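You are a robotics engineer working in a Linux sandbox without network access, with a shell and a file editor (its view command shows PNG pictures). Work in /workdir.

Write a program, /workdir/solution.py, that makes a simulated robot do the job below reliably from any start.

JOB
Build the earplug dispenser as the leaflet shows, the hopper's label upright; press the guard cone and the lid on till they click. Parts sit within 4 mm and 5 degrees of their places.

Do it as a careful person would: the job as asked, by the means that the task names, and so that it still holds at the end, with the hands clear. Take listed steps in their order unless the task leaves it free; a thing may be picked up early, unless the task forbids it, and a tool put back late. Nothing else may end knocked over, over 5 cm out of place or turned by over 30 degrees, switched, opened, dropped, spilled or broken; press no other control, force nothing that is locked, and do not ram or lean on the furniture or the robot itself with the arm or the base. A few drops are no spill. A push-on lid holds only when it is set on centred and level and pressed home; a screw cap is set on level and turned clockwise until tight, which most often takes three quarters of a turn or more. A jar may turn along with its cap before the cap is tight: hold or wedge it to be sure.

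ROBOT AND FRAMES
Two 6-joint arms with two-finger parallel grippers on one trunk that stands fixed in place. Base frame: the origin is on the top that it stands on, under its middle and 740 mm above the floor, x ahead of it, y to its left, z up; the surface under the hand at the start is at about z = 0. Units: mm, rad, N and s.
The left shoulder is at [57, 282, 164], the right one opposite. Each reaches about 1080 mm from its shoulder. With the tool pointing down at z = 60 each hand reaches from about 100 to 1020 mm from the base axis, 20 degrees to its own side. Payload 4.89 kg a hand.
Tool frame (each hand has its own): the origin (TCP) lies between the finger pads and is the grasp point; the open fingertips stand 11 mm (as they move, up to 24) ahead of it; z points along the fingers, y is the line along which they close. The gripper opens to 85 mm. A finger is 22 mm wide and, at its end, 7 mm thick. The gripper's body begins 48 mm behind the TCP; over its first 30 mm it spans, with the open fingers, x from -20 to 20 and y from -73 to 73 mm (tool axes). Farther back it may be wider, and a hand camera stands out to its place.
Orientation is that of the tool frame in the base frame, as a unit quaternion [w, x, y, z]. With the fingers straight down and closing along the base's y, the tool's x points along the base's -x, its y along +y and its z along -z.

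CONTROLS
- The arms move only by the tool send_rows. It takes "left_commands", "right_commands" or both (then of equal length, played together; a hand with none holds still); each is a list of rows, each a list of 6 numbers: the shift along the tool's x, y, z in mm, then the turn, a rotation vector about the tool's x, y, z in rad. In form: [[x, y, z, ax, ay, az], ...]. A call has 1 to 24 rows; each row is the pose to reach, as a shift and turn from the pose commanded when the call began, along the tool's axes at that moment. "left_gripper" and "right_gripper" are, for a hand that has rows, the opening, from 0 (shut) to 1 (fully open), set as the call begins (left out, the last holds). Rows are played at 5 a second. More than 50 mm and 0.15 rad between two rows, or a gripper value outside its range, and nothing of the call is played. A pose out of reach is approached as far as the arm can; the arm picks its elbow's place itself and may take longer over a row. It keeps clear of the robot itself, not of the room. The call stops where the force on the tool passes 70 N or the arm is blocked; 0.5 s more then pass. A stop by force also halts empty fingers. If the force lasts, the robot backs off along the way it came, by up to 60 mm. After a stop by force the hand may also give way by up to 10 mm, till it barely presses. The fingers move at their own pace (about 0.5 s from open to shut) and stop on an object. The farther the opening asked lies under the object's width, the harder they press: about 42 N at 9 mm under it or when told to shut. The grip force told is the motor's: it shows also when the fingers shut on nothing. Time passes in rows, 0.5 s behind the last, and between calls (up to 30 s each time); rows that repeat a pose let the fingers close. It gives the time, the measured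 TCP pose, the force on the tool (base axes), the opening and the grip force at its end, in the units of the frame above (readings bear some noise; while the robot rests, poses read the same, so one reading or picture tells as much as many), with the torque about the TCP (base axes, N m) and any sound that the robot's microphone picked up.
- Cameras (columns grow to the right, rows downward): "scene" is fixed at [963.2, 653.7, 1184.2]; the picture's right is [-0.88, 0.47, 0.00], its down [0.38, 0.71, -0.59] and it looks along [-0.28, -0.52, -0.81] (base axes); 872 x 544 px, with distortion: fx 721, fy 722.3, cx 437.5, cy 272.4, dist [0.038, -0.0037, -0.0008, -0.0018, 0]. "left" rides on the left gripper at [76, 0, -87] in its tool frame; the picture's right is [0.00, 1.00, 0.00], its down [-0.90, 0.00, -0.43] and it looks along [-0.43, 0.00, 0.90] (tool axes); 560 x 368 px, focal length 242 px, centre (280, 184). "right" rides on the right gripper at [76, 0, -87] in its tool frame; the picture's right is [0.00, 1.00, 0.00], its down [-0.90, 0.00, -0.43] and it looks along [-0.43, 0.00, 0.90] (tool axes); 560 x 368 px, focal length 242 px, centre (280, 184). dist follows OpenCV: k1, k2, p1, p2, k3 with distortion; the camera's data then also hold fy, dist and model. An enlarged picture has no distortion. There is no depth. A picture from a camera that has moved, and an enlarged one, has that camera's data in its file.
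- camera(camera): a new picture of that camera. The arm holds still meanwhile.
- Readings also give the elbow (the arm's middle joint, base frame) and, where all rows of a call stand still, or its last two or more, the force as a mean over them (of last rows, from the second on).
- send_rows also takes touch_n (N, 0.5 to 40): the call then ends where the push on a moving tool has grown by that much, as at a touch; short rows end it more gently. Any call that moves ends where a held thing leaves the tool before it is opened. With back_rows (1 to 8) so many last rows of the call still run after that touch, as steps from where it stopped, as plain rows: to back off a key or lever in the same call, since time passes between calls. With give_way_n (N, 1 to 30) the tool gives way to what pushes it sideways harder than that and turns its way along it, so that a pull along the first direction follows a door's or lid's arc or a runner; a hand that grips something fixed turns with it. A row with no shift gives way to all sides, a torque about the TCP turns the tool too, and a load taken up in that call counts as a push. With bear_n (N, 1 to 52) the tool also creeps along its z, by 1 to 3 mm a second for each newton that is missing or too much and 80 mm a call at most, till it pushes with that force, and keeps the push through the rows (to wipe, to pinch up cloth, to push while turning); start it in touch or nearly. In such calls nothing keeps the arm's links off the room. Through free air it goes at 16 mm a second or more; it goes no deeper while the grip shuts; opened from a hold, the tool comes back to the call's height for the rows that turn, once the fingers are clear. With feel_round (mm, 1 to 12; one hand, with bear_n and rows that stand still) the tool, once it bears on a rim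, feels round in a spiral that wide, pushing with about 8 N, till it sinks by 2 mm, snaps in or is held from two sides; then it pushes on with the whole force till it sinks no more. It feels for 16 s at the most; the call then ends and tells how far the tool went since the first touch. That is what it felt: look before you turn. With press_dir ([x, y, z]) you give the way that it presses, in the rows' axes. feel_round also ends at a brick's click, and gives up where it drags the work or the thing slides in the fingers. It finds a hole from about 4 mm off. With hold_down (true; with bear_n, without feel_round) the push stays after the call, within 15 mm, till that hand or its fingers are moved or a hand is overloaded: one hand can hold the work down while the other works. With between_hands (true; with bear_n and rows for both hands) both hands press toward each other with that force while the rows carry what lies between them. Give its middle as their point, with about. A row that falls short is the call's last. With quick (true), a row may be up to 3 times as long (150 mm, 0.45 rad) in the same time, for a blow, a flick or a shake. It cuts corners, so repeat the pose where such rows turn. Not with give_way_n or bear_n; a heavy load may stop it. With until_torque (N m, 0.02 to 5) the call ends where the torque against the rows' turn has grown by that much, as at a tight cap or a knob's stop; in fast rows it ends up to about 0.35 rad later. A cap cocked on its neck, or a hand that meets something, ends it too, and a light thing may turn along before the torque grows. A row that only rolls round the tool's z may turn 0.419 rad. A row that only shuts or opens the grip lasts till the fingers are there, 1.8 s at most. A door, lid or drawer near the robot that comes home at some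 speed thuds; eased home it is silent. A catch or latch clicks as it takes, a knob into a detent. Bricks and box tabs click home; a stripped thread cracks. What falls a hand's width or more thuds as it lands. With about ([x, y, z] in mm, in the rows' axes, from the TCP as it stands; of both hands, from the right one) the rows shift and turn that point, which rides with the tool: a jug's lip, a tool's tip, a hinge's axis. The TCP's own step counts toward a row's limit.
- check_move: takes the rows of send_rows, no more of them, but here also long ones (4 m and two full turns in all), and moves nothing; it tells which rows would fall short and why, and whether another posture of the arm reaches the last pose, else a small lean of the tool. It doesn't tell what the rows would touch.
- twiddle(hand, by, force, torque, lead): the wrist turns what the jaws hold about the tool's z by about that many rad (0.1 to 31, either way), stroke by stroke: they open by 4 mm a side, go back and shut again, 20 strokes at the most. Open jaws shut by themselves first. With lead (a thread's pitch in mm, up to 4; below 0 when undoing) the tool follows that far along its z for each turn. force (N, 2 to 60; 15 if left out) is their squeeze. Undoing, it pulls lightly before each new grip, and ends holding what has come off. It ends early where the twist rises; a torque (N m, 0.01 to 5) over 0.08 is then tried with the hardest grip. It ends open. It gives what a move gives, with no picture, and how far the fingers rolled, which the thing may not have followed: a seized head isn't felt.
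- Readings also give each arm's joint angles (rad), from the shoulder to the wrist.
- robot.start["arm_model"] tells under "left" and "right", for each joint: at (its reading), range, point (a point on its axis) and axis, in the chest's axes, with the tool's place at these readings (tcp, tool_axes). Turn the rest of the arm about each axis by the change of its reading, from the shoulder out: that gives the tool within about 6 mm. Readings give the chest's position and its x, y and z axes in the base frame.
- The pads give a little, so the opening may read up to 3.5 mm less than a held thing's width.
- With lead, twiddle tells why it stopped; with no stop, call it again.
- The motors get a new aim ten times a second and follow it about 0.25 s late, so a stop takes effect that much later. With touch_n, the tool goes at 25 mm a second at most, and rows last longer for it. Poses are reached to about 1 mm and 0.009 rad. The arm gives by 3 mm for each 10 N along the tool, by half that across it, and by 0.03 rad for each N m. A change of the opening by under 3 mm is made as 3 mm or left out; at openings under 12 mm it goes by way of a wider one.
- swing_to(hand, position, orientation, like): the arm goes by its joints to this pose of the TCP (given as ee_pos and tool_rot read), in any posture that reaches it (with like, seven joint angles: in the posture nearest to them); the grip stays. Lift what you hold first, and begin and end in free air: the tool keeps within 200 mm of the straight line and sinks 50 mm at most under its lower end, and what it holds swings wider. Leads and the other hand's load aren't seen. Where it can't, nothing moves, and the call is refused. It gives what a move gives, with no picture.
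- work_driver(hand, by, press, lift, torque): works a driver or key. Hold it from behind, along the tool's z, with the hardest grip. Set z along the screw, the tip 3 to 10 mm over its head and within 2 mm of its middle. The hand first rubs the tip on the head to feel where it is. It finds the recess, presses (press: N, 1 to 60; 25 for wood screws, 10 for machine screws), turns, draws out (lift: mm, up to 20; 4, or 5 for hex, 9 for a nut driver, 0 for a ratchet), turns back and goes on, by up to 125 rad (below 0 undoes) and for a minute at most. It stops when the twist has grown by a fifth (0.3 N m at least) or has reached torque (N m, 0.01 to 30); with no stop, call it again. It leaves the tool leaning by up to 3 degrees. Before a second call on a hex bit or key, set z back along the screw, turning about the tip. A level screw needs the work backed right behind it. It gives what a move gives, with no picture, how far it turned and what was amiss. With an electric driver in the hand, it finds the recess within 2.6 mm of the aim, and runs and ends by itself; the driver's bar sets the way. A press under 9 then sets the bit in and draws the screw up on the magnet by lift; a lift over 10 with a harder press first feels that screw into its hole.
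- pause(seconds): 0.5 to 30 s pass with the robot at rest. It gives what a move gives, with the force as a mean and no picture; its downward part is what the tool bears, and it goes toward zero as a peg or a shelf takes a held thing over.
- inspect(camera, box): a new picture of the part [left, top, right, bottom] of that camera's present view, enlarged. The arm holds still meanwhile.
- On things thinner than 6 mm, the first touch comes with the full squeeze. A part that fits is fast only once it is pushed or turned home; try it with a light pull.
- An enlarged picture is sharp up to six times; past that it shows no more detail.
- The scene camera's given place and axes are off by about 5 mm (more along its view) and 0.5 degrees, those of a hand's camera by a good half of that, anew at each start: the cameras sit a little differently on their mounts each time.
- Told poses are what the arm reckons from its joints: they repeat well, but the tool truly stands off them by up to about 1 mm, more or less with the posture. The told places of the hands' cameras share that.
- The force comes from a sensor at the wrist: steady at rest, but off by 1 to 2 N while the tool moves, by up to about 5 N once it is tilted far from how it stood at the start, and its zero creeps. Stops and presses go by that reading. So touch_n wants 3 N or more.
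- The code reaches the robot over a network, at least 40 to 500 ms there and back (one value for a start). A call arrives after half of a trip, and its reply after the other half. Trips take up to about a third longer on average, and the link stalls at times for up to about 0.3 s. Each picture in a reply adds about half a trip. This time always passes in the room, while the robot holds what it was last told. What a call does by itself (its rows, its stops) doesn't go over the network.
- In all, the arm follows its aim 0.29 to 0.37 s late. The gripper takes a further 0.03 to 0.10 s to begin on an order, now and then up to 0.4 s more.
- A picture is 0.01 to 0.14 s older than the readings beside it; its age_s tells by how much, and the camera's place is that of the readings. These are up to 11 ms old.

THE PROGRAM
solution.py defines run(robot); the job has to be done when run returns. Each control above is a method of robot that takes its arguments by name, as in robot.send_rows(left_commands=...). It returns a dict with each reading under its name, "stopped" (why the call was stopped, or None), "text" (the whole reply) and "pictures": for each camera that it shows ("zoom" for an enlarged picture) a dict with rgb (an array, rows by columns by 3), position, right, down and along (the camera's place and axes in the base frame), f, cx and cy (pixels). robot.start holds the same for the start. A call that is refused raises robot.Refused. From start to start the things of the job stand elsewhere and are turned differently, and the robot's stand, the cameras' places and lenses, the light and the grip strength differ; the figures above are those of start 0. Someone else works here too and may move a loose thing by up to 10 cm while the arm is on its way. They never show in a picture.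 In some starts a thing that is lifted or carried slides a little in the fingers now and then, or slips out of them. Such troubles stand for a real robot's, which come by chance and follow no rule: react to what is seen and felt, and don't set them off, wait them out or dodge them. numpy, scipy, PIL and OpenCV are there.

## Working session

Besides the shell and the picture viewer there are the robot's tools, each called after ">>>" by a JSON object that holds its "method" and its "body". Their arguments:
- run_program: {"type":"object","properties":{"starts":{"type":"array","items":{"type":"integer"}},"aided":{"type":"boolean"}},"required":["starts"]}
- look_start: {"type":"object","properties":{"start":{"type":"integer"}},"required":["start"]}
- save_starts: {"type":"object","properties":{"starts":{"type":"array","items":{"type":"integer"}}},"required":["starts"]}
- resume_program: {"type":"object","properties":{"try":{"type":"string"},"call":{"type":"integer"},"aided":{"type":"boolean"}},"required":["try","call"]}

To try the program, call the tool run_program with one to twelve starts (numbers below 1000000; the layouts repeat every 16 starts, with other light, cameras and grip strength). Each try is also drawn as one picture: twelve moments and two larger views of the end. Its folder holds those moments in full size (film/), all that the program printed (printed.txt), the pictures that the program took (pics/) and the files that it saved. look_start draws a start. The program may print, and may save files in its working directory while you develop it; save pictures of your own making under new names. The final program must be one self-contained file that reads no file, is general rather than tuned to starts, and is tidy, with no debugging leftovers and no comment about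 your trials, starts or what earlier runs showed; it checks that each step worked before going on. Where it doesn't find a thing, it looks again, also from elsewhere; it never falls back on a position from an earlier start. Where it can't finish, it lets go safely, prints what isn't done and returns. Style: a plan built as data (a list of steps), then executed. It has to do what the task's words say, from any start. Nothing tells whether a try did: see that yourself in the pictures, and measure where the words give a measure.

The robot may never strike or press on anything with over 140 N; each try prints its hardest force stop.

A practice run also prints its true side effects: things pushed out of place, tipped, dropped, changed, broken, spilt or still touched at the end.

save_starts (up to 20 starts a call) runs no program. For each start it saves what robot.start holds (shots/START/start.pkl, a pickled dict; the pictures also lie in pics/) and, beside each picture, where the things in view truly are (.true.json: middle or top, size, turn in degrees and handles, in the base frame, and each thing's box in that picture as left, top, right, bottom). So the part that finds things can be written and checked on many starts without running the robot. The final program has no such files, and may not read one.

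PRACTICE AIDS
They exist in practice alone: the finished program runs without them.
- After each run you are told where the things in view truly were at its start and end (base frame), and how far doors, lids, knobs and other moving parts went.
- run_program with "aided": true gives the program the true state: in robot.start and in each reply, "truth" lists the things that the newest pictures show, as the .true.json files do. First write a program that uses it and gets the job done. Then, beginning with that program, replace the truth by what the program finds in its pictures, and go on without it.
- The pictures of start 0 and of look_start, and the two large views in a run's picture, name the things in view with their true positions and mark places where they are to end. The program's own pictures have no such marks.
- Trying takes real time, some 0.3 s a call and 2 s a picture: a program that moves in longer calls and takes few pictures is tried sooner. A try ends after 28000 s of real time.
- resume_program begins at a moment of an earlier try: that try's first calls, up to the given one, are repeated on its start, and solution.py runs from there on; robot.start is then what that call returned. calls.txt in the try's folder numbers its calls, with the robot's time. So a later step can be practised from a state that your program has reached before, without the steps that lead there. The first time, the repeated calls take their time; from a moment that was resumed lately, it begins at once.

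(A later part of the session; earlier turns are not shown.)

>>> {"method": "run_program", "body": {"starts": [17,18,19,20,21,22,23,24], "aided": true}}

```text
start 17: the program ran to its end; ended at 487 s after 211 calls; force stops 0; side effects: none; picture: runs/010_start17/film.png
truly, at the start (base frame, mm): dispenser foot middle [628.0, -88.0, 18.0], turned 41.0 degrees; dispenser leg middle [597.0, -468.0, 49.0], turned 79.0 degrees; dispenser leg middle [608.0, -409.0, 49.0], turned 79.0 degrees; dispenser leg middle [619.0, -350.0, 49.0], turned 79.0 degrees; catch dish middle [539.0, -317.0, 16.0], turned 79.0 degrees; wheel housing middle [451.0, -404.0, 32.0], turned 79.0 degrees; metering wheel middle [621.0, 146.0, 18.0], turned 90.0 degrees; clear hopper middle [487.0, 254.0, 52.0], turned 90.0 degrees; guard cone middle [586.0, 256.0, 18.0], turned 63.0 degrees; hopper lid middle [501.0, 146.0, 21.0], turned 90.0 degrees; hopper tray middle [552.0, 202.0, 6.0], turned 90.0 degrees; leg tray middle [527.0, -378.0, 12.0], turned 79.0 degrees; leaflet middle [216.0, -62.0, 133.0], turned 80.0 degrees
truly, at the end (base frame, mm): dispenser foot middle [628.0, -87.0, 18.0], turned 41.0 degrees; dispenser leg middle [591.0, -44.0, 59.0], turned 59.0 degrees; dispenser leg middle [609.0, -139.0, 59.0], turned 59.0 degrees; dispenser leg middle [683.0, -76.0, 59.0], turned 79.0 degrees; catch dish middle [628.0, -86.0, 26.0], turned 87.0 degrees; wheel housing middle [621.0, -79.0, 116.0], turned 41.0 degrees; metering wheel middle [628.0, -87.0, 118.0], turned 101.0 degrees; clear hopper middle [627.0, -87.0, 166.0], turned 90.0 degrees; guard cone middle [628.0, -87.0, 146.0], turned 64.0 degrees; hopper lid middle [627.0, -87.0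, 223.0], turned 90.0 degrees; leg tray middle [527.0, -378.0, 12.0], turned 79.0 degrees; hopper tray middle [552.0, 202.0, 6.0], turned 90.0 degrees; leaflet middle [244.0, -77.0, 133.0], turned 88.0 degrees
] t[-0.3, -0.0] y0.7 change [0.2, 0.1, -0.2] [0.1, -0.4, -0.1]    TRUE [628, -87, 164] t1 y64
  375 #162    height over seat 1.5 [0.7, -0.5, 1.5] t[0.1, 0.3] y0.0 F [-0.6, -0.4, 1.6]
  377 #163       ! send_rows heard: snap
  380 #164       ~ true in-hand change [1.6, 1.1, 0.6] tilt 0 open 28.4 at [628.0, -87.0, 146.0]
  383 #167    v57 guard cone 0.73 [627.2, -86.6, 133.0] t[0.2, -0.0] y0.8 moved 2.7    TRUE [628, -87, 146] t0 y64
  383 #167 == hopper
  391 #170    v58 hopper 0.57 [486.8, 254.0, 4.0] t[-0.0, -0.0] y-0.0 moved 3.0    TRUE [487, 254, 52] t0 y90
  398 #173    v59 hopper 0.57 [486.6, 253.8, 4.3] t[0.0, -0.0] y0.0 moved 0.4    TRUE [487, 254, 52] t0 y90
  403 #176    v60 held hopper 0.60 [485.6, 255.8, 33.5] t[0.0, -0.1] y-1.8 change [0.1, 1.0, 0.1] [-0.2, 0.0, 1.8]    TRUE [486, 256, 81] t0 y88
  413 #180    v61 held hopper 0.61 [628.5, -86.4, 166.9] t[0.0, 0.1] y0.7 change [0.0, 0.1, -0.1] [-0.1, 0.1, 0.0]    TRUE [629, -86, 214] t0 y90
  413 #181    v62 wheel housing 0.57 [627.1, -86.7, 88.5] t[0.3, 0.0] y-79.5 moved 1.0    TRUE [621, -79, 116] t0 y41
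  419 #183    v63 held hopper 0.63 [627.1, -86.7, 138.6] t[-0.0, -0.0] y0.2 change [0.0, 0.0, -0.0] [-0.0, -0.0, 0.0]    TRUE [627, -87, 186] t0 y90
  426 #184    height over seat -0.1 [-0.3, -0.5, -0.1] t[-0.0, -0.0] y-0.2 F [0.3, 0.3, 2.0]
  431 #188    v64 hopper 0.54 [627.4, -86.8, 118.2] t[-0.2, -0.0] y0.2 moved 0.7    TRUE [627, -87, 166] t0 y90
  431 #188 == lid
  444 #192    v65 lid 0.78 [501.5, 145.8, 4.1] t[0.1, -0.0] y-0.0 moved 4.4    TRUE [501, 146, 21] t0 y90
  450 #195    v66 lid 0.69 [501.3, 145.7, 4.2] t[0.1, 0.0] y0.0 moved 0.2    TRUE [501, 146, 21] t0 y90
  454 #198    v67 held lid 0.68 [501.3, 145.9, 33.8] t[0.3, -0.1] y0.0 change [-0.1, 0.1, -0.0] [-0.1, 0.1, -0.0]    TRUE [501, 146, 50] t0 y90
  462 #201    v68 held lid 0.59 [625.6, -87.2, 247.7] t[-0.5, -0.4] y0.0 change [0.0, -0.1, -0.0] [-0.1, -0.0, 0.0]    TRUE [625, -87, 264] t1 y90
  462 #202    v69 hopper 0.63 [627.5, -86.6, 120.6] t[-0.4, -0.1] y0.2 moved 2.3    TRUE [627, -87, 166] t0 y90
  467 #204    v70 held lid 0.61 [627.6, -86.9, 221.2] t[0.0, 0.0] y0.0 change [-0.0, 0.0, -0.0] [0.0, 0.0, -0.0]    TRUE [628, -87, 238] t0 y90
  472 #205    height over seat -1.1 [0.2, -0.6, -1.1] t[0.1, -0.1] y0.2 F [-0.2, -0.1, 2.2]
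  475 #206       ! send_rows heard: snap
  481 #210    v71 lid 0.72 [627.2, -87.0, 206.5] t[0.2, 0.1] y0.5 moved 1.8    TRUE [627, -87, 223] t0 y90
The dispenser is built.
  487 #211 end, cpu 66

start 18: the program ran to its end; ended at 556 s after 223 calls; force stops 0; side effects: none; picture: runs/010_start18/film.png
truly, at the start (base frame, mm): dispenser foot middle [573.0, -3.0, 18.0], turned 70.0 degrees; dispenser leg middle [599.0, -386.0, 49.0], turned 97.0 degrees; dispenser leg middle [592.0, -326.0, 49.0], turned 97.0 degrees; dispenser leg middle [584.0, -267.0, 49.0], turned 97.0 degrees; catch dish middle [497.0, -261.0, 16.0], turned 97.0 degrees; wheel housing middle [441.0, -371.0, 32.0], turned 97.0 degrees; metering wheel middle [585.0, 188.0, 18.0], turned 80.0 degrees; clear hopper middle [499.0, 334.0, 52.0], turned 18.0 degrees; guard cone middle [604.0, 296.0, 18.0], turned 80.0 degrees; hopper lid middle [467.0, 208.0, 21.0], turned 80.0 degrees; hopper tray middle [526.0, 255.0, 6.0], turned 80.0 degrees; leg tray middle [505.0, -323.0, 12.0], turned 97.0 degrees; leaflet middle [222.0, -94.0, 133.0], turned 90.0 degrees
truly, at the end (base frame, mm): dispenser foot middle [573.0, -3.0, 18.0], turned 70.0 degrees; dispenser leg middle [616.0, 33.0, 59.0], turned 126.0 degrees; dispenser leg middle [520.0, 16.0, 59.0], turned 118.0 degrees; dispenser leg middle [582.0, -59.0, 59.0], turned 99.0 degrees; catch dish middle [573.0, -3.0, 26.0], turned 57.0 degrees; wheel housing middle [563.0, 0.0, 116.0], turned 70.0 degrees; metering wheel middle [573.0, -3.0, 118.0], turned 70.0 degrees; clear hopper middle [572.0, -3.0, 166.0], turned 21.0 degrees; guard cone middle [573.0, -3.0, 146.0], turned 80.0 degrees; hopper lid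 middle [572.0, -3.0, 223.0], turned 80.0 degrees; leg tray middle [505.0, -323.0, 12.0], turned 97.0 degrees; hopper tray middle [526.0, 255.0, 6.0], turned 80.0 degrees; leaflet middle [222.0, -94.0, 133.0], turned 90.0 degrees
-0.7, 0.2, 1.3]
  437 #174       ! send_rows heard: snap
  440 #175       ~ true in-hand change [0.8, 2.2, -0.1] tilt 0 open 28.4 at [573.0, -3.0, 146.0]
  444 #178    v60 guard cone 0.74 [572.8, -3.1, 132.9] t[0.3, -0.0] y0.1 moved 2.5    TRUE [573, -3, 146] t0 y80
  444 #178 == hopper
  452 #181    v61 hopper 0.62 [499.8, 333.5, 4.0] t[0.0, 0.1] y0.0 moved 0.9    TRUE [499, 334, 52] t0 y18
  459 #184    v62 hopper 0.58 [499.9, 333.5, 4.2] t[-0.0, 0.0] y0.0 moved 0.2    TRUE [499, 334, 52] t0 y18
  465 #187    v63 held hopper 0.64 [500.2, 334.7, 34.2] t[0.0, -0.2] y0.7 change [-0.0, 0.7, -0.1] [-0.1, 0.0, -0.7]    TRUE [500, 335, 81] t0 y19
  474 #189       ~ true in-hand change [0.2, -0.6, 2.3] tilt 0 open 4.4 at [573.0, -3.0, 223.0]
  476 #191    v64 held hopper 0.58 [572.7, -3.1, 165.0] t[0.4, 0.4] y-0.2 change [0.0, 0.1, 2.5] [-0.0, 0.2, 0.1]    TRUE [573, -3, 212] t0 y20
  476 #192    v65 wheel housing 0.59 [572.9, -3.0, 88.3] t[0.2, -0.0] y-50.0 moved 0.8    TRUE [563, 0, 116] t0 y70
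  482 #194    v66 held hopper 0.64 [573.0, -3.1, 137.9] t[0.2, -0.1] y0.1 change [-0.0, -0.0, -0.0] [-0.0, 0.0, 0.0]    TRUE [573, -3, 185] t0 y21
  489 #195    height over seat -0.1 [-0.2, 0.1, -0.1] t[0.1, 0.0] y0.2 F [-0.3, 0.3, 1.1]
  495 #199    v67 hopper 0.55 [572.8, -2.6, 118.3] t[-0.0, 0.0] y0.1 moved 0.4    TRUE [572, -3, 166] t0 y21
  495 #199 == lid
  508 #203    v68 lid 0.79 [466.7, 208.4, 4.0] t[0.0, 0.0] y-0.0 moved 1.1    TRUE [467, 208, 21] t0 y80
  515 #206    v69 lid 0.70 [466.9, 208.5, 4.1] t[0.1, 0.1] y-0.0 moved 0.3    TRUE [467, 208, 21] t0 y80
  522 #210    v70 held lid 0.68 [467.2, 208.4, 34.6] t[0.2, 0.1] y0.0 change [0.1, -0.2, -0.2] [0.1, 0.2, -0.0]    TRUE [467, 208, 51] t0 y80
  530 #213    v71 held lid 0.64 [572.4, -2.9, 248.7] t[0.0, -0.1] y-0.1 change [0.0, -0.1, -0.0] [-0.1, -0.0, -0.0]    TRUE [572, -3, 265] t0 y80
  530 #214    v72 hopper 0.66 [572.4, -2.6, 120.3] t[-0.1, -0.0] y0.1 moved 2.0    TRUE [572, -3, 166] t0 y21
  536 #216    v73 held lid 0.65 [572.4, -2.7, 221.4] t[0.0, -0.1] y0.0 change [-0.0, 0.0, 0.0] [0.0, 0.0, 0.0]    TRUE [572, -3, 238] t0 y80
  541 #217    height over seat -1.0 [-0.0, -0.5, -1.0] t[0.1, 0.1] y0.1 F [-0.2, 0.0, 1.2]
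  544 #218       ! send_rows heard: snap
  547 #219       ~ true in-hand change [2.2, 1.0, -0.4] tilt 0 open 36.0 at [572.0, -3.0, 223.0]
  550 #222    v74 lid 0.71 [572.7, -2.8, 206.0] t[0.2, 0.1] y0.3 moved 2.2    TRUE [572, -3, 223] t0 y80
The dispenser is built.
  556 #223 end, cpu 70

start 19: the program ran to its end; ended at 449 s after 214 calls; force stops 0; side effects: none; picture: runs/010_start19/film.png
truly, at the start (base frame, mm): dispenser foot middle [534.0, -94.0, 18.0], turned -120.0 degrees; dispenser leg middle [613.0, -438.0, 49.0], turned 93.0 degrees; dispenser leg middle [609.0, -378.0, 49.0], turned 93.0 degrees; dispenser leg middle [606.0, -318.0, 49.0], turned 93.0 degrees; catch dish middle [521.0, -305.0, 16.0], turned 93.0 degrees; wheel housing middle [456.0, -411.0, 32.0], turned 93.0 degrees; metering wheel middle [576.0, 110.0, 18.0], turned 69.0 degrees; clear hopper middle [489.0, 259.0, 52.0], turned 69.0 degrees; guard cone middle [592.0, 209.0, 18.0], turned -106.0 degrees; hopper lid middle [464.0, 153.0, 21.0], turned 69.0 degrees; leaflet middle [195.0, -71.0, 133.0], turned 80.0 degrees; leg tray middle [524.0, -367.0, 12.0], turned 93.0 degrees; hopper tray middle [531.0, 187.0, 6.0], turned 69.0 degrees
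truly, at the end (base frame, mm): dispenser foot middle [534.0, -94.0, 18.0], turned -120.0 degrees; dispenser leg middle [485.0, -122.0, 59.0], turned 124.0 degrees; dispenser leg middle [582.0, -121.0, 59.0], turned 94.0 degrees; dispenser leg middle [533.0, -38.0, 59.0], turned 128.0 degrees; catch dish middle [533.0, -94.0, 26.0], turned 52.0 degrees; wheel housing middle [525.0, -99.0, 116.0], turned 120.0 degrees; metering wheel middle [533.0, -94.0, 118.0], turned 60.0 degrees; clear hopper middle [533.0, -94.0, 166.0], turned 69.0 degrees; guard cone middle [533.0, -94.0, 146.0], turned -106.0 degrees; hopper lid middle [533.0, -94.0, 223.0], turned 70.0 degrees; leg tray middle [524.0, -367.0, 12.0], turned 93.0 degrees; hopper tray middle [531.0, 187.0, 6.0], turned 69.0 degrees; leaflet middle [230.0, -87.0, 133.0], turned 90.0 degrees
     ! send_rows heard: snap
  350 #166       ~ true in-hand change [0.4, 0.2, -1.7] tilt 0 open 17.5 at [535.0, -95.0, 146.0]
  352 #167       ~ true in-hand change [1.7, 0.8, 0.4] tilt 0 open 27.6 at [533.0, -94.0, 146.0]
  355 #170    v59 guard cone 0.71 [534.0, -93.8, 132.8] t[0.3, -0.0] y0.0 moved 3.6    TRUE [533, -94, 146] t0 y-106
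  355 #170 == hopper
  362 #173    v60 hopper 0.56 [490.0, 259.1, 4.0] t[-0.0, -0.1] y-0.0 moved 1.5    TRUE [489, 259, 52] t0 y69
  368 #176    v61 hopper 0.57 [490.1, 259.3, 4.3] t[-0.0, -0.1] y0.0 moved 0.4    TRUE [489, 259, 52] t0 y69
  372 #179    v62 held hopper 0.63 [490.4, 259.9, 34.3] t[0.0, 0.1] y0.8 change [-0.0, 0.6, 0.0] [0.1, 0.0, -0.8]    TRUE [490, 260, 81] t0 y69
  382 #183    v63 held hopper 0.57 [534.3, -93.5, 167.0] t[0.2, -0.2] y0.3 change [0.0, 0.0, -0.1] [0.0, 0.0, 0.0]    TRUE [534, -94, 214] t0 y69
  382 #184    v64 wheel housing 0.57 [533.9, -93.5, 88.5] t[0.3, -0.1] y0.6 moved 0.6    TRUE [525, -99, 116] t0 y120
  387 #186    v65 held hopper 0.61 [534.1, -93.6, 138.8] t[0.1, 0.1] y0.8 change [0.0, -0.0, -0.1] [-0.1, 0.0, 0.0]    TRUE [533, -93, 186] t0 y69
  394 #187    height over seat -0.0 [0.4, -0.6, -0.0] t[0.1, 0.1] y0.1 F [-0.2, 0.4, 1.1]
  398 #191    v66 hopper 0.51 [534.3, -93.4, 118.4] t[-0.2, -0.2] y0.8 moved 0.7    TRUE [533, -94, 166] t0 y69
  398 #191 == lid
  410 #195    v67 lid 0.74 [464.5, 153.1, 4.0] t[0.0, -0.0] y-0.0 moved 3.1    TRUE [464, 153, 21] t0 y69
  416 #198    v68 lid 0.66 [464.5, 153.1, 4.1] t[0.1, -0.1] y-0.0 moved 0.1    TRUE [464, 153, 21] t0 y69
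  420 #201    v69 held lid 0.68 [464.3, 152.9, 34.0] t[0.1, -0.1] y-0.1 change [-0.2, -0.4, 0.1] [-0.1, 0.1, 0.1]    TRUE [463, 153, 50] t0 y69
  427 #204    v70 held lid 0.60 [534.1, -93.9, 248.2] t[-0.3, 0.1] y0.4 change [0.0, -0.0, 0.0] [0.0, -0.1, 0.0]    TRUE [533, -94, 264] t0 y69
  427 #205    v71 hopper 0.64 [533.8, -93.9, 120.3] t[-0.2, -0.0] y0.8 moved 2.1    TRUE [533, -94, 166] t0 y69
  431 #207    v72 held lid 0.60 [533.8, -93.7, 220.9] t[0.2, -0.3] y0.9 change [-0.0, -0.0, 0.0] [-0.0, 0.0, -0.0]    TRUE [533, -94, 237] t0 y70
  436 #208    height over seat -0.7 [0.7, -0.7, -0.7] t[-0.3, 0.0] y0.1 F [-0.4, 0.1, 1.1]
  438 #209       ! send_rows heard: snap
  438 #209       ~ true in-hand change [-0.2, 0.3, -1.6] tilt 0 open 25.9 at [534.0, -95.0, 222.0]
  444 #213    v73 lid 0.71 [533.9, -93.8, 206.3] t[-0.0, 0.0] y0.9 moved 3.1    TRUE [533, -94, 223] t0 y70
The dispenser is built.
  449 #214 end, cpu 67

start 20: the program ran to its end; ended at 462 s after 221 calls; force stops 0; side effects: none; picture: runs/010_start20/film.png
truly, at the start (base frame, mm): dispenser foot middle [604.0, 29.0, 18.0], turned -144.0 degrees; dispenser leg middle [634.0, -335.0, 49.0], turned 106.0 degrees; dispenser leg middle [617.0, -277.0, 49.0], turned 106.0 degrees; dispenser leg middle [600.0, -220.0, 49.0], turned 106.0 degrees; catch dish middle [514.0, -227.0, 16.0], turned 106.0 degrees; wheel housing middle [475.0, -345.0, 32.0], turned 106.0 degrees; metering wheel middle [572.0, 222.0, 18.0], turned 80.0 degrees; clear hopper middle [474.0, 371.0, 52.0], turned 53.0 degrees; guard cone middle [591.0, 330.0, 18.0], turned 80.0 degrees; hopper lid middle [454.0, 242.0, 21.0], turned 80.0 degrees; hopper tray middle [513.0, 289.0, 6.0], turned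 80.0 degrees; leg tray middle [531.0, -287.0, 12.0], turned 106.0 degrees; leaflet middle [206.0, 94.0, 133.0], turned 95.0 degrees
truly, at the end (base frame, mm): dispenser foot middle [604.0, 29.0, 18.0], turned -144.0 degrees; dispenser leg middle [636.0, -17.0, 59.0], turned 101.0 degrees; dispenser leg middle [627.0, 80.0, 59.0], turned 122.0 degrees; dispenser leg middle [548.0, 23.0, 59.0], turned 101.0 degrees; catch dish middle [604.0, 29.0, 26.0], turned 92.0 degrees; wheel housing middle [594.0, 28.0, 116.0], turned 96.0 degrees; metering wheel middle [604.0, 29.0, 118.0], turned 95.0 degrees; clear hopper middle [604.0, 29.0, 166.0], turned 48.0 degrees; guard cone middle [604.0, 29.0, 146.0], turned 75.0 degrees; hopper lid middle [604.0, 29.0, 223.0], turned 75.0 degrees; hopper tray middle [513.0, 289.0, 6.0], turned 80.0 degrees; leg tray middle [531.0, -287.0, 12.0], turned 106.0 degrees; leaflet middle [221.0, 100.0, 133.0], turned 91.0 degrees
6, 149.3] t[-0.3, -0.2] y-4.3 change [0.1, -0.0, -0.1] [-0.1, -0.2, 0.0]    TRUE [604, 29, 163] t0 y76
  363 #172    height over seat 1.6 [0.2, -0.0, 1.6] t[-0.1, -0.1] y0.1 F [-0.5, -0.3, 1.6]
  365 #173       ! send_rows heard: snap
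  370 #177    v61 guard cone 0.74 [603.3, 29.4, 132.4] t[0.1, -0.1] y-4.3 moved 2.9    TRUE [604, 29, 146] t0 y75
  370 #177 == hopper
  378 #180    v62 hopper 0.61 [473.2, 371.2, 3.7] t[0.0, -0.0] y-0.0 moved 4.0    TRUE [474, 371, 52] t0 y53
  384 #183    v63 hopper 0.58 [473.3, 371.0, 3.9] t[0.0, -0.0] y-0.0 moved 0.4    TRUE [474, 371, 52] t0 y53
  388 #186    v64 held hopper 0.60 [472.9, 371.3, 33.9] t[0.1, 0.3] y0.2 change [-0.0, 1.0, 0.2] [0.3, 0.1, -0.2]    TRUE [473, 372, 82] t0 y53
  396 #188       ~ true in-hand change [-0.2, -0.0, 7.6] tilt 0 open 4.1 at [604.0, 29.0, 216.0]
  397 #190    v65 held hopper 0.54 [603.2, 29.2, 159.8] t[0.2, -0.0] y-4.5 change [0.0, 0.1, 6.8] [-0.0, -0.0, 0.1]    TRUE [604, 29, 207] t0 y49
  397 #191    v66 wheel housing 0.60 [603.1, 29.2, 88.1] t[0.2, 0.0] y-24.4 moved 0.9    TRUE [593, 28, 116] t0 y96
  402 #193    v67 held hopper 0.63 [604.6, 28.6, 138.0] t[-0.4, 0.1] y-4.4 change [-0.0, 0.0, -0.0] [0.0, 0.0, -0.0]    TRUE [604, 29, 186] t0 y49
  409 #194    height over seat -0.2 [0.2, 0.1, -0.2] t[0.1, -0.1] y-0.1 F [-0.5, -0.1, 1.1]
  414 #198    v68 hopper 0.58 [602.8, 29.7, 118.0] t[0.1, -0.1] y-4.4 moved 0.8    TRUE [603, 29, 166] t0 y48
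  414 #198 == lid
  425 #202    v69 lid 0.78 [453.5, 242.4, 3.8] t[0.1, -0.0] y-0.0 moved 3.8    TRUE [454, 242, 21] t0 y80
  430 #205    v70 lid 0.69 [453.5, 242.2, 3.8] t[0.1, -0.0] y-0.0 moved 0.2    TRUE [454, 242, 21] t0 y80
  434 #208    v71 held lid 0.69 [453.1, 242.2, 33.5] t[0.1, -0.0] y-0.0 change [-0.1, 0.3, 0.1] [-0.0, 0.1, 0.0]    TRUE [453, 242, 50] t0 y80
  442 #211    v72 held lid 0.63 [603.4, 30.6, 247.0] t[0.1, -0.0] y-4.3 change [0.0, -0.0, -0.0] [-0.0, 0.0, -0.0]    TRUE [604, 30, 264] t0 y76
  442 #212    v73 hopper 0.67 [603.3, 29.7, 119.3] t[-0.2, -0.1] y-4.4 moved 1.3    TRUE [603, 29, 166] t0 y48
  446 #214    v74 held lid 0.64 [603.2, 29.5, 220.4] t[0.1, -0.0] y-4.3 change [-0.0, -0.0, 0.0] [0.0, 0.0, -0.0]    TRUE [603, 29, 237] t0 y76
  450 #215    height over seat -0.0 [0.7, -0.5, -0.0] t[0.0, -0.3] y-0.2 F [-0.5, -0.8, 1.6]
  453 #216       ! send_rows heard: snap
  458 #220    v75 lid 0.75 [603.4, 29.3, 205.9] t[0.2, 0.0] y-4.6 moved 2.0    TRUE [604, 29, 223] t0 y75
The dispenser is built.
  462 #221 end, cpu 69

start 21: the program ran to its end; ended at 427 s after 213 calls; force stops 0; side effects: none; picture: runs/010_start21/film.png
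truly, at the start (base frame, mm): dispenser foot middle [505.0, -35.0, 18.0], turned -3.0 degrees; dispenser leg middle [604.0, -367.0, 49.0], turned 84.0 degrees; dispenser leg middle [610.0, -307.0, 49.0], turned 84.0 degrees; dispenser leg middle [616.0, -247.0, 49.0], turned 84.0 degrees; catch dish middle [533.0, -222.0, 16.0], turned 84.0 degrees; wheel housing middle [453.0, -317.0, 32.0], turned 84.0 degrees; metering wheel middle [575.0, 170.0, 18.0], turned 72.0 degrees; clear hopper middle [500.0, 331.0, 52.0], turned 158.0 degrees; guard cone middle [590.0, 282.0, 18.0], turned -102.0 degrees; hopper lid middle [461.0, 207.0, 21.0], turned 72.0 degrees; hopper tray middle [526.0, 244.0, 6.0], turned 72.0 degrees; leg tray middle [527.0, -284.0, 12.0], turned 84.0 degrees; leaflet middle [219.0, 49.0, 133.0], turned 91.0 degrees
truly, at the end (base frame, mm): dispenser foot middle [505.0, -35.0, 18.0], turned -3.0 degrees; dispenser leg middle [552.0, -66.0, 59.0], turned 81.0 degrees; dispenser leg middle [455.0, -60.0, 59.0], turned 53.0 degrees; dispenser leg middle [509.0, 21.0, 59.0], turned 51.0 degrees; catch dish middle [505.0, -35.0, 26.0], turned 110.0 degrees; wheel housing middle [496.0, -39.0, 116.0], turned 117.0 degrees; metering wheel middle [505.0, -35.0, 118.0], turned 56.0 degrees; clear hopper middle [500.0, 331.0, 52.0], turned 158.0 degrees; guard cone middle [505.0, -35.0, 146.0], turned -105.0 degrees; hopper lid middle [461.0, 207.0, 21.0], turned 72.0 degrees; leg tray middle [527.0, -284.0, 12.0], turned 84.0 degrees; hopper tray middle [526.0, 244.0, 6.0], turned 72.0 degrees; leaflet middle [219.0, 49.0, 133.0], turned 91.0 degrees
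 y0.0 moved 1.5    TRUE [590, 282, 18] t0 y-102
  308 #150    v52 guard cone 0.64 [590.3, 281.5, 4.2] t[0.1, -0.0] y0.0 moved 0.2    TRUE [590, 282, 18] t0 y-102
  312 #153    v53 held guard cone 0.54 [590.0, 281.4, 33.6] t[0.4, 0.0] y0.0 change [-0.1, -0.1, 0.1] [0.0, 0.4, -0.0]    TRUE [590, 282, 47] t0 y-101
  319 #156    v54 held guard cone 0.52 [504.4, -35.6, 176.9] t[0.5, -0.1] y-3.0 change [-0.2, -0.0, 0.2] [0.0, 0.2, -0.0]    TRUE [504, -35, 191] t0 y-105
  319 #157    v55 wheel housing 0.59 [504.8, -35.3, 88.0] t[0.3, 0.1] y-3.0 moved 0.1    TRUE [496, -40, 116] t0 y117
  322 #159    v56 held guard cone 0.52 [504.5, -35.4, 149.7] t[-0.2, 0.1] y-3.1 change [0.3, -0.0, -0.3] [-0.1, -0.3, 0.0]    TRUE [504, -35, 163] t0 y-105
  327 #160    height over seat 1.6 [0.3, 0.2, 1.6] t[-0.2, 0.1] y-0.1 F [0.4, -0.8, 1.3]
  329 #161       ! send_rows heard: snap
  329 #161       ~ true in-hand change [0.3, -0.9, -3.2] tilt 0 open 17.5 at [506.0, -36.0, 146.0]
  334 #165    v57 guard cone 0.68 [504.9, -35.2, 132.7] t[0.4, 0.0] y-3.1 moved 3.6    TRUE [505, -35, 146] t0 y-105
  334 #165 == hopper
  342 #168    v58 hopper 0.04 [463.0, -322.4, 0.0] t[-0.0, -0.0] y-0.0 moved 8.5    TRUE [500, 331, 52] t0 y158
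  345 #170    v59 cands hopper [(0.25, [351, -257, 4]), (0.22, [423, -334, 4]), (0.2, [343, -339, 4])]
  350 #172    v60 cands hopper [(0.22, [357, -240, 4])]
  355 #174    v61 cands hopper [(0.24, [765, -535, 4])]
  360 #176    v62 cands hopper [(0.3, [495, -13, 4]), (0.25, [460, -198, 4])]
  370 #179    v63 hopper 0.15 [485.3, -18.1, 4.0] t[-0.0, -0.0] y0.0 moved 11.3    TRUE [500, 331, 52] t0 y158
  373 #181    v64 cands hopper [(0.34, [513, -38, 4])]
  384 #184    v65 hopper 0.49 [511.2, -46.9, 4.0] t[0.0, 0.0] y-0.0 moved 8.8    TRUE [500, 331, 52] t0 y158
hopper: it is no longer where it was
  392 #190    v66 hopper 0.72 [513.0, -54.5, 0.0] t[0.0, 0.0] y-0.0 moved 8.7    TRUE [500, 331, 52] t0 y158
hopper: it is no longer where it was
  400 #196    v67 hopper 0.59 [513.2, -52.7, 4.0] t[-0.0, -0.0] y0.0 moved 4.4    TRUE [500, 331, 52] t0 y158
hopper: it is no longer where it was
  408 #202    v68 hopper 0.75 [512.5, -50.0, -0.0] t[-0.0, -0.0] y0.0 moved 4.9    TRUE [500, 331, 52] t0 y158
hopper: it is no longer where it was
  416 #208    v69 hopper 0.69 [512.9, -52.5, 4.0] t[-0.0, -0.0] y0.0 moved 4.7    TRUE [500, 331, 52] t0 y158
hopper: it is no longer where it was
Stopped: the hopper could not be put in. Not done: hopper, lid
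  427 #213 end, cpu 68

start 22: the program ran to its end; ended at 495 s after 232 calls; force stops 0; side effects: none; picture: runs/010_start22/film.png
truly, at the start (base frame, mm): dispenser foot middle [471.0, 70.0, 18.0], turned 80.0 degrees; dispenser leg middle [578.0, -292.0, 49.0], turned 84.0 degrees; dispenser leg middle [584.0, -233.0, 49.0], turned 84.0 degrees; dispenser leg middle [590.0, -173.0, 49.0], turned 84.0 degrees; catch dish middle [507.0, -148.0, 16.0], turned 84.0 degrees; wheel housing middle [427.0, -243.0, 32.0], turned 84.0 degrees; metering wheel middle [577.0, 286.0, 18.0], turned 98.0 degrees; clear hopper middle [429.0, 374.0, 52.0], turned 98.0 degrees; guard cone middle [520.0, 385.0, 18.0], turned -71.0 degrees; hopper lid middle [458.0, 269.0, 21.0], turned 98.0 degrees; leg tray middle [501.0, -210.0, 12.0], turned 84.0 degrees; hopper tray middle [500.0, 331.0, 6.0], turned 98.0 degrees; leaflet middle [189.0, 37.0, 133.0], turned 99.0 degrees
truly, at the end (base frame, mm): dispenser foot middle [471.0, 69.0, 18.0], turned 80.0 degrees; dispenser leg middle [490.0, 16.0, 59.0], turned 83.0 degrees; dispenser leg middle [416.0, 79.0, 59.0], turned 54.0 degrees; dispenser leg middle [507.0, 111.0, 59.0], turned 54.0 degrees; catch dish middle [471.0, 68.0, 26.0], turned 76.0 degrees; wheel housing middle [461.0, 71.0, 116.0], turned 80.0 degrees; metering wheel middle [471.0, 69.0, 118.0], turned 80.0 degrees; clear hopper middle [472.0, 69.0, 166.0], turned 97.0 degrees; guard cone middle [471.0, 69.0, 146.0], turned -72.0 degrees; hopper lid middle [472.0, 69.0, 223.0], turned 97.0 degrees; hopper tray middle [500.0, 331.0, 6.0], turned 98.0 degrees; leg tray middle [501.0, -210.0, 12.0], turned 84.0 degrees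; leaflet middle [218.0, 43.0, 133.0], turned 92.0 degrees
 69, 164] t0 y-72
  395 #182    height over seat 1.0 [0.7, 0.3, 1.0] t[-0.0, 0.1] y0.1 F [-0.9, 0.0, 1.1]
  398 #183       ! send_rows heard: snap
  398 #183       ~ true in-hand change [-0.6, 0.6, -1.9] tilt 0 open 17.6 at [473.0, 68.0, 146.0]
  400 #184       ~ true in-hand change [1.7, 0.7, 0.4] tilt 0 open 28.4 at [471.0, 69.0, 146.0]
  403 #187    v67 guard cone 0.77 [470.9, 68.7, 132.6] t[0.3, -0.0] y-0.2 moved 3.5    TRUE [471, 69, 146] t0 y-72
  403 #187 == hopper
  410 #190    v68 hopper 0.58 [429.2, 374.1, 4.0] t[0.0, 0.0] y0.0 moved 1.3    TRUE [429, 374, 52] t0 y98
  416 #193    v69 hopper 0.57 [429.4, 374.2, 4.2] t[0.0, 0.0] y0.0 moved 0.3    TRUE [429, 374, 52] t0 y98
  420 #196    v70 held hopper 0.61 [429.6, 375.0, 33.2] t[0.0, -0.0] y0.9 change [-0.0, 0.6, 0.1] [-0.0, 0.0, -0.9]    TRUE [429, 375, 81] t0 y98
  430 #200    v71 held hopper 0.58 [470.5, 68.9, 167.7] t[0.3, -0.1] y-0.6 change [0.0, 0.1, -0.1] [0.0, 0.0, 0.0]    TRUE [470, 69, 215] t0 y97
  430 #201    v72 wheel housing 0.57 [470.9, 68.9, 88.1] t[0.2, -0.0] y-40.6 moved 0.3    TRUE [461, 71, 116] t0 y80
  435 #203    v73 held hopper 0.62 [471.3, 68.6, 137.6] t[-0.2, -0.0] y-0.5 change [0.0, 0.0, -0.1] [-0.0, 0.1, 0.0]    TRUE [471, 69, 185] t0 y97
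  441 #204    height over seat 0.2 [1.0, -0.1, 0.2] t[0.0, 0.1] y0.1 F [-1.0, 0.3, 0.5]
  446 #208    v74 hopper 0.57 [472.2, 68.2, 117.4] t[-0.2, 0.6] y-0.5 moved 1.0    TRUE [472, 69, 166] t0 y97
  446 #208 == lid
  457 #212    v75 lid 0.76 [458.6, 269.5, 3.9] t[0.0, 0.0] y-0.0 moved 0.4    TRUE [458, 269, 21] t0 y98
  463 #215    v76 lid 0.71 [458.3, 269.4, 3.9] t[0.1, 0.0] y-0.0 moved 0.3    TRUE [458, 269, 21] t0 y98
  468 #219    v77 held lid 0.68 [458.2, 269.0, 34.0] t[0.5, -0.1] y-0.1 change [-0.5, -0.2, -0.4] [0.2, 0.2, 0.1]    TRUE [458, 269, 51] t0 y98
  475 #222    v78 held lid 0.65 [472.8, 69.2, 248.1] t[-0.3, 0.7] y-0.4 change [-0.0, 0.0, 0.1] [-0.1, -0.1, 0.0]    TRUE [472, 69, 265] t1 y97
  475 #223    v79 hopper 0.61 [471.7, 69.4, 118.7] t[0.1, -0.1] y-0.5 moved 1.8    TRUE [472, 69, 166] t0 y97
  479 #225    v80 held lid 0.65 [471.8, 69.0, 219.7] t[-0.3, 0.2] y-0.4 change [-0.0, -0.0, -0.0] [-0.1, 0.0, 0.0]    TRUE [471, 69, 236] t0 y97
  484 #226    height over seat 0.5 [-0.1, -0.1, 0.5] t[0.1, -0.1] y0.1 F [-0.4, 0.0, 1.2]
  486 #227       ! send_rows heard: snap
  491 #231    v81 lid 0.74 [471.7, 69.2, 206.0] t[0.1, -0.0] y-0.5 moved 2.1    TRUE [472, 69, 223] t0 y97
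The dispenser is built.
  495 #232 end, cpu 83

start 23: the program ran to its end; ended at 437 s after 213 calls; force stops 0; side effects: none; picture: runs/010_start23/film.png
truly, at the start (base frame, mm): dispenser foot middle [523.0, -30.0, 18.0], turned 12.0 degrees; dispenser leg middle [594.0, -377.0, 49.0], turned 79.0 degrees; dispenser leg middle [605.0, -318.0, 49.0], turned 79.0 degrees; dispenser leg middle [617.0, -259.0, 49.0], turned 79.0 degrees; catch dish middle [536.0, -226.0, 16.0], turned 79.0 degrees; wheel housing middle [448.0, -313.0, 32.0], turned 79.0 degrees; metering wheel middle [588.0, 175.0, 18.0], turned 79.0 degrees; clear hopper middle [475.0, 305.0, 52.0], turned 79.0 degrees; guard cone middle [580.0, 284.0, 18.0], turned -14.0 degrees; hopper lid middle [470.0, 196.0, 21.0], turned 79.0 degrees; leg tray middle [525.0, -287.0, 12.0], turned 79.0 degrees; hopper tray middle [529.0, 242.0, 6.0], turned 79.0 degrees
truly, at the end (base frame, mm): dispenser foot middle [523.0, -30.0, 18.0], turned 12.0 degrees; dispenser leg middle [481.0, -67.0, 59.0], turned 60.0 degrees; dispenser leg middle [576.0, -47.0, 59.0], turned 81.0 degrees; dispenser leg middle [511.0, 25.0, 59.0], turned 60.0 degrees; catch dish middle [523.0, -29.0, 26.0], turned 60.0 degrees; wheel housing middle [515.0, -37.0, 116.0], turned 132.0 degrees; metering wheel middle [523.0, -30.0, 118.0], turned 72.0 degrees; clear hopper middle [523.0, -29.0, 166.0], turned 81.0 degrees; guard cone middle [523.0, -30.0, 146.0], turned -12.0 degrees; hopper lid middle [523.0, -29.0, 223.0], turned 81.0 degrees; leg tray middle [525.0, -287.0, 12.0], turned 79.0 degrees; hopper tray middle [529.0, 242.0, 6.0], turned 79.0 degrees; leaflet middle [230.0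, -108.0, 133.0], turned 85.0 degrees
 #165       ! send_rows heard: snap
  342 #165       ~ true in-hand change [-0.3, 0.2, -2.3] tilt 0 open 18.1 at [524.0, -31.0, 146.0]
  344 #166       ~ true in-hand change [1.8, 0.9, 0.5] tilt 0 open 27.6 at [522.0, -30.0, 146.0]
  347 #169    v59 guard cone 0.76 [522.3, -30.2, 132.7] t[0.3, -0.1] y2.1 moved 3.1    TRUE [522, -30, 146] t0 y-12
  347 #169 == hopper
  354 #172    v60 hopper 0.60 [475.8, 304.6, 4.3] t[-0.0, 0.1] y0.0 moved 3.1    TRUE [475, 305, 52] t0 y79
  360 #175    v61 hopper 0.57 [475.6, 304.9, 4.2] t[0.0, 0.0] y-0.0 moved 0.3    TRUE [475, 305, 52] t0 y79
  364 #178    v62 held hopper 0.64 [475.9, 304.7, 33.7] t[0.1, 0.2] y1.6 change [-0.1, 0.4, 0.1] [0.2, 0.1, -1.6]    TRUE [476, 305, 81] t0 y81
  373 #182    v63 held hopper 0.60 [523.1, -30.8, 166.9] t[0.1, 0.4] y2.2 change [0.0, 0.1, -0.0] [0.1, 0.1, 0.0]    TRUE [523, -30, 214] t0 y81
  373 #183    v64 wheel housing 0.62 [523.0, -30.3, 88.5] t[0.1, -0.1] y12.2 moved 0.8    TRUE [515, -37, 116] t0 y132
  378 #185    v65 held hopper 0.63 [523.0, -30.1, 137.7] t[-0.1, -0.1] y1.7 change [0.0, -0.0, -0.0] [-0.0, 0.0, 0.0]    TRUE [522, -30, 185] t0 y81
  385 #186    height over seat -0.2 [-0.3, 0.2, -0.2] t[-0.0, -0.1] y-0.1 F [0.9, 0.0, 1.2]
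  389 #190    v66 hopper 0.61 [523.1, -30.3, 118.1] t[-0.0, 0.2] y2.1 moved 0.4    TRUE [523, -29, 166] t0 y81
  389 #190 == lid
  400 #194    v67 lid 0.78 [469.9, 195.9, 4.2] t[0.0, 0.0] y-0.0 moved 1.3    TRUE [470, 196, 21] t0 y79
  406 #197    v68 lid 0.71 [469.9, 195.9, 4.1] t[0.1, 0.0] y-0.0 moved 0.1    TRUE [470, 196, 21] t0 y79
  410 #200    v69 held lid 0.69 [469.7, 195.5, 34.0] t[0.2, -0.0] y0.1 change [-0.2, -0.2, 0.1] [-0.0, 0.2, -0.1]    TRUE [469, 196, 50] t0 y79
  417 #203    v70 held lid 0.64 [522.9, -30.4, 248.5] t[-0.2, 0.4] y2.1 change [0.0, -0.0, 0.0] [0.0, -0.1, -0.0]    TRUE [523, -30, 265] t0 y81
  417 #204    v71 hopper 0.67 [522.8, -30.1, 119.3] t[-0.0, 0.0] y2.1 moved 1.3    TRUE [523, -29, 166] t0 y81
  421 #206    v72 held lid 0.66 [522.6, -30.2, 220.2] t[0.2, 0.0] y2.1 change [-0.0, -0.0, 0.0] [-0.0, 0.0, -0.0]    TRUE [523, -30, 236] t0 y81
  425 #207    height over seat 0.1 [0.1, 0.7, 0.1] t[0.0, -0.1] y0.0 F [0.2, -0.9, 1.9]
  428 #208       ! send_rows heard: snap
  430 #209       ~ true in-hand change [0.4, 0.9, -1.5] tilt 0 open 36.4 at [523.0, -29.0, 223.0]
  433 #212    v73 lid 0.75 [522.5, -30.0, 206.0] t[-0.0, 0.1] y2.3 moved 2.2    TRUE [523, -29, 223] t0 y81
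The dispenser is built.
  437 #213 end, cpu 66

start 24: the program ran to its end; ended at 494 s after 211 calls; force stops 0; side effects: none; picture: runs/010_start24/film.png
truly, at the start (base frame, mm): dispenser foot middle [545.0, 8.0, 18.0], turned 162.0 degrees; dispenser leg middle [596.0, -345.0, 49.0], turned 76.0 degrees; dispenser leg middle [611.0, -286.0, 49.0], turned 76.0 degrees; dispenser leg middle [625.0, -228.0, 49.0], turned 76.0 degrees; catch dish middle [547.0, -191.0, 16.0], turned 76.0 degrees; wheel housing middle [454.0, -273.0, 32.0], turned 76.0 degrees; metering wheel middle [615.0, 186.0, 18.0], turned 84.0 degrees; clear hopper middle [492.0, 306.0, 52.0], turned 84.0 degrees; guard cone middle [598.0, 299.0, 18.0], turned -95.0 degrees; hopper lid middle [496.0, 197.0, 21.0], turned 84.0 degrees; leg tray middle [532.0, -251.0, 12.0], turned 76.0 degrees; hopper tray middle [551.0, 248.0, 6.0], turned 84.0 degrees; leaflet middle [214.0, 47.0, 133.0], turned 97.0 degrees
truly, at the end (base frame, mm): dispenser foot middle [545.0, 8.0, 18.0], turned 162.0 degrees; dispenser leg middle [600.0, 19.0, 59.0], turned 78.0 degrees; dispenser leg middle [528.0, -45.0, 59.0], turned 58.0 degrees; dispenser leg middle [508.0, 49.0, 59.0], turned 58.0 degrees; catch dish middle [546.0, 8.0, 26.0], turned 87.0 degrees; wheel housing middle [539.0, 15.0, 116.0], turned 42.0 degrees; metering wheel middle [545.0, 7.0, 118.0], turned 102.0 degrees; clear hopper middle [545.0, 7.0, 166.0], turned 85.0 degrees; guard cone middle [545.0, 8.0, 146.0], turned -94.0 degrees; hopper lid middle [545.0, 7.0, 223.0], turned 85.0 degrees; leg tray middle [532.0, -251.0, 12.0], turned 76.0 degrees; hopper tray middle [551.0, 248.0, 6.0],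 turned 84.0 degrees; leaflet middle [215.0, 47.0, 133.0], turned 97.0 degrees
eel housing 0.62 [545.0, 7.7, 88.1] t[0.5, 0.1] y-78.3 moved 0.5    TRUE [539, 16, 116] t0 y42
  377 #161    v56 held guard cone 0.57 [545.8, 7.7, 150.3] t[-0.2, -0.0] y1.7 change [0.2, 0.0, -0.2] [0.0, -0.3, 0.0]    TRUE [546, 8, 164] t1 y-94
  382 #162    height over seat 1.6 [0.7, 0.1, 1.6] t[-0.2, -0.0] y-0.0 F [0.7, 0.4, 2.7]
  385 #163       ! send_rows heard: snap
  391 #167    v57 guard cone 0.73 [545.2, 7.7, 132.9] t[0.4, 0.0] y1.7 moved 2.2    TRUE [546, 8, 146] t0 y-94
  391 #167 == hopper
  399 #170    v58 hopper 0.55 [491.7, 305.5, 4.3] t[0.0, 0.0] y-0.0 moved 1.0    TRUE [492, 306, 52] t0 y84
  406 #173    v59 hopper 0.56 [491.7, 305.9, 4.4] t[0.0, 0.1] y0.0 moved 0.4    TRUE [492, 306, 52] t0 y84
  410 #176    v60 held hopper 0.60 [492.1, 307.0, 34.3] t[0.1, -0.1] y0.8 change [-0.0, 0.9, 0.1] [-0.1, 0.1, -0.8]    TRUE [492, 307, 82] t0 y85
  420 #180    v61 held hopper 0.58 [545.5, 7.5, 167.5] t[0.4, 0.2] y1.7 change [0.0, 0.0, -0.1] [0.0, 0.0, 0.0]    TRUE [546, 8, 215] t0 y86
  420 #181    v62 wheel housing 0.53 [545.0, 7.6, 88.6] t[0.3, 0.0] y-78.5 moved 0.5    TRUE [539, 16, 116] t0 y42
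  427 #183    v63 held hopper 0.60 [545.0, 8.8, 138.6] t[0.3, -0.3] y1.7 change [0.0, 0.0, 0.0] [0.0, 0.1, 0.0]    TRUE [545, 9, 186] t0 y86
  434 #184    height over seat -0.1 [-0.6, -0.4, -0.1] t[0.1, 0.1] y-0.3 F [0.5, 0.0, 1.6]
  439 #188    v64 hopper 0.51 [544.7, 7.4, 118.3] t[-0.1, 0.1] y1.2 moved 0.4    TRUE [545, 8, 166] t0 y85
  439 #188 == lid
  447 #191    v65 lid 0.75 [495.5, 196.9, 3.8] t[0.1, 0.0] y-0.0 moved 1.7    TRUE [496, 197, 21] t0 y84
  457 #195    v66 lid 0.68 [496.0, 196.9, 4.3] t[0.1, 0.0] y-0.0 moved 0.7    TRUE [496, 197, 21] t0 y84
  462 #198    v67 held lid 0.63 [495.7, 197.4, 33.3] t[0.2, -0.0] y0.1 change [-0.1, 0.4, 0.1] [-0.0, 0.2, -0.1]    TRUE [495, 198, 50] t0 y84
  470 #201    v68 held lid 0.59 [546.0, 7.3, 248.4] t[-0.4, 0.3] y1.2 change [0.0, 0.0, -0.0] [0.1, -0.1, -0.0]    TRUE [546, 8, 265] t1 y85
  470 #202    v69 hopper 0.58 [544.1, 7.5, 118.5] t[0.4, 0.1] y1.2 moved 0.7    TRUE [545, 8, 166] t0 y85
  475 #204    v70 held lid 0.59 [543.9, 7.6, 219.8] t[0.1, -0.1] y1.6 change [-0.0, -0.0, 0.0] [-0.0, 0.0, 0.0]    TRUE [544, 8, 236] t0 y86
  480 #205    height over seat 0.9 [0.0, -0.2, 0.9] t[0.1, 0.0] y-0.0 F [0.6, 0.0, 1.6]
  482 #206       ! send_rows heard: snap
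  489 #210    v71 lid 0.68 [545.1, 6.8, 205.9] t[0.1, 0.1] y1.2 moved 0.3    TRUE [545, 7, 223] t0 y85
The dispenser is built.
  494 #211 end, cpu 66
```

```bash
cd /workdir; for d in runs/010_*; do echo "--- $d"; grep -E '^[a-zA-Z]|~ true|!|cands' $d/printed.txt | awk '!(/cands/ && $1<12)' | grep -vE 'heard: snap|open (2[78]|3[56]|17|18|25|26)\.. at .*(146|22[23]).0\]' | cut -c1-190; done; head -16 runs/010_start21/printed.txt
```

```text
--- runs/010_start17
   24 #7    v2 cands foot [(0.58, [637, -87, 0])]
  115 #38       ~ true in-hand change [0.7, 2.6, -1.2] tilt 4 open 68.0 at [627.0, -85.0, 27.0]
  146 #53       ~ true in-hand change [1.1, -0.9, -0.9] tilt 0 open 11.9 at [592.0, -45.0, 116.0]
  198 #79       ~ true in-hand change [1.7, -0.7, -0.2] tilt 0 open 22.4 at [609.0, -140.0, 59.0]
  270 #114       ~ true in-hand change [1.3, -1.2, 0.4] tilt 0 open 7.6 at [622.0, -78.0, 166.0]
The dispenser is built.
--- runs/010_start18
   26 #7    v2 cands foot [(0.55, [575, -4, 0])]
metering wheel: it is no longer where it was
  341 #135    v46 cands metering wheel [(0.82, [600, 214, 4]), (0.21, [468, 206, 4])]
  420 #167       ~ true in-hand change [1.3, -1.0, 0.4] tilt 0 open 17.6 at [604.0, 296.0, 173.0]
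  474 #189       ~ true in-hand change [0.2, -0.6, 2.3] tilt 0 open 4.4 at [573.0, -3.0, 223.0]
The dispenser is built.
--- runs/010_start19
   23 #7    v2 cands foot [(0.51, [531, -98, 0])]
  273 #128    v45 cands metering wheel [(0.79, [554, 131, 4]), (0.23, [466, 150, 4])]
The dispenser is built.
--- runs/010_start20
   24 #7    v2 cands foot [(0.54, [602, 30, 0])]
metering wheel: it is no longer where it was
  287 #135    v47 cands metering wheel [(0.84, [547, 240, 4])]
  396 #188       ~ true in-hand change [-0.2, -0.0, 7.6] tilt 0 open 4.1 at [604.0, 29.0, 216.0]
The dispenser is built.
--- runs/010_start21
   22 #7    v2 cands foot [(0.52, [505, -34, 0])]
  292 #141       ~ true in-hand change [-1.7, 0.1, 0.2] tilt 0 open 31.5 at [505.0, -35.0, 118.0]
  345 #170    v59 cands hopper [(0.25, [351, -257, 4]), (0.22, [423, -334, 4]), (0.2, [343, -339, 4])]
  350 #172    v60 cands hopper [(0.22, [357, -240, 4])]
  355 #174    v61 cands hopper [(0.24, [765, -535, 4])]
  360 #176    v62 cands hopper [(0.3, [495, -13, 4]), (0.25, [460, -198, 4])]
  373 #181    v64 cands hopper [(0.34, [513, -38, 4])]
hopper: it is no longer where it was
hopper: it is no longer where it was
hopper: it is no longer where it was
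hopper: it is no longer where it was
hopper: it is no longer where it was
Stopped: the hopper could not be put in. Not done: hopper, lid
--- runs/010_start22
   23 #7    v2 cands foot [(0.59, [473, 66, 0])]
  106 #38       ~ true in-hand change [0.8, -1.8, -1.3] tilt 3 open 68.4 at [471.0, 68.0, 27.0]
  233 #107    v38 cands wheel housing [(0.24, [458, 273, 4])]
  238 #109    v39 cands wheel housing [(0.25, [461, 270, 4])]
  247 #114    v41 cands wheel housing [(0.26, [461, 265, 4])]
  258 #119    v43 cands wheel housing [(0.26, [457, 276, 4])]
  272 #124    v45 cands wheel housing [(0.21, [437, -225, 4])]
  277 #126    v46 cands wheel housing [(0.51, [436, -243, 4])]
The dispenser is built.
--- runs/010_start23
   23 #7    v2 cands foot [(0.47, [520, -31, 0])]
  267 #128    v45 cands metering wheel [(0.85, [587, 204, 4]), (0.22, [472, 193, 4])]
  304 #145       ~ true in-hand change [1.3, 1.2, 0.2] tilt 0 open 31.6 at [522.0, -30.0, 118.0]
The dispenser is built.
--- runs/010_start24
   25 #7    v2 cands foot [(0.51, [545, 10, 0])]
The dispenser is built.
    6 #4    v0 cands catch dish [(0.32, [581, 285, 4])]
    6 #4    v1 cands catch dish [(0.67, [532, -221, 4])]
    6 #4    v0 cands leg [(0.23, [380, 204, 4]), (0.22, [511, 296, 4])]
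    6 #4    v1 cands leg [(0.57, [615, -247, 4]), (0.57, [609, -306, 4]), (0.51, [604, -366, 4]), (0.24, [408, -190, 4])]
    6 #4    v0 cands wheel housing [(0.23, [458, 205, 4])]
    6 #4    v1 cands wheel housing [(0.63, [462, -317, 4])]
    6 #4    v0 cands metering wheel [(0.68, [577, 168, 4])]
    6 #4    v1 cands metering wheel [(0.25, [463, -316, 4])]
    6 #4    v0 cands guard cone [(0.62, [591, 280, 4])]
    6 #4    v1 cands guard cone [(0.3, [536, -220, 4])]
    6 #4    v0 cands hopper [(0.39, [499, 328, 4]), (0.25, [452, 213, 4]), (0.21, [546, 178, 4])]
    6 #4    v1 cands hopper [(0.49, [459, -316, 4]), (0.22, [438, -221, 4]), (0.2, [358, -209, 4])]
    6 #4    v0 cands lid [(0.81, [462, 205, 4])]
    6 #4    v1 cands lid [(0.44, [464, -315, 4])]
   22 #7    v2 cands foot [(0.52, [505, -34, 0])]
   32 #10    v3 foot 0.64 [505.2, -36.3, 2.4] t[-0.0, -0.1] y-3.2 moved 3.1    TRUE [505, -35, 18] t0 y-3
```

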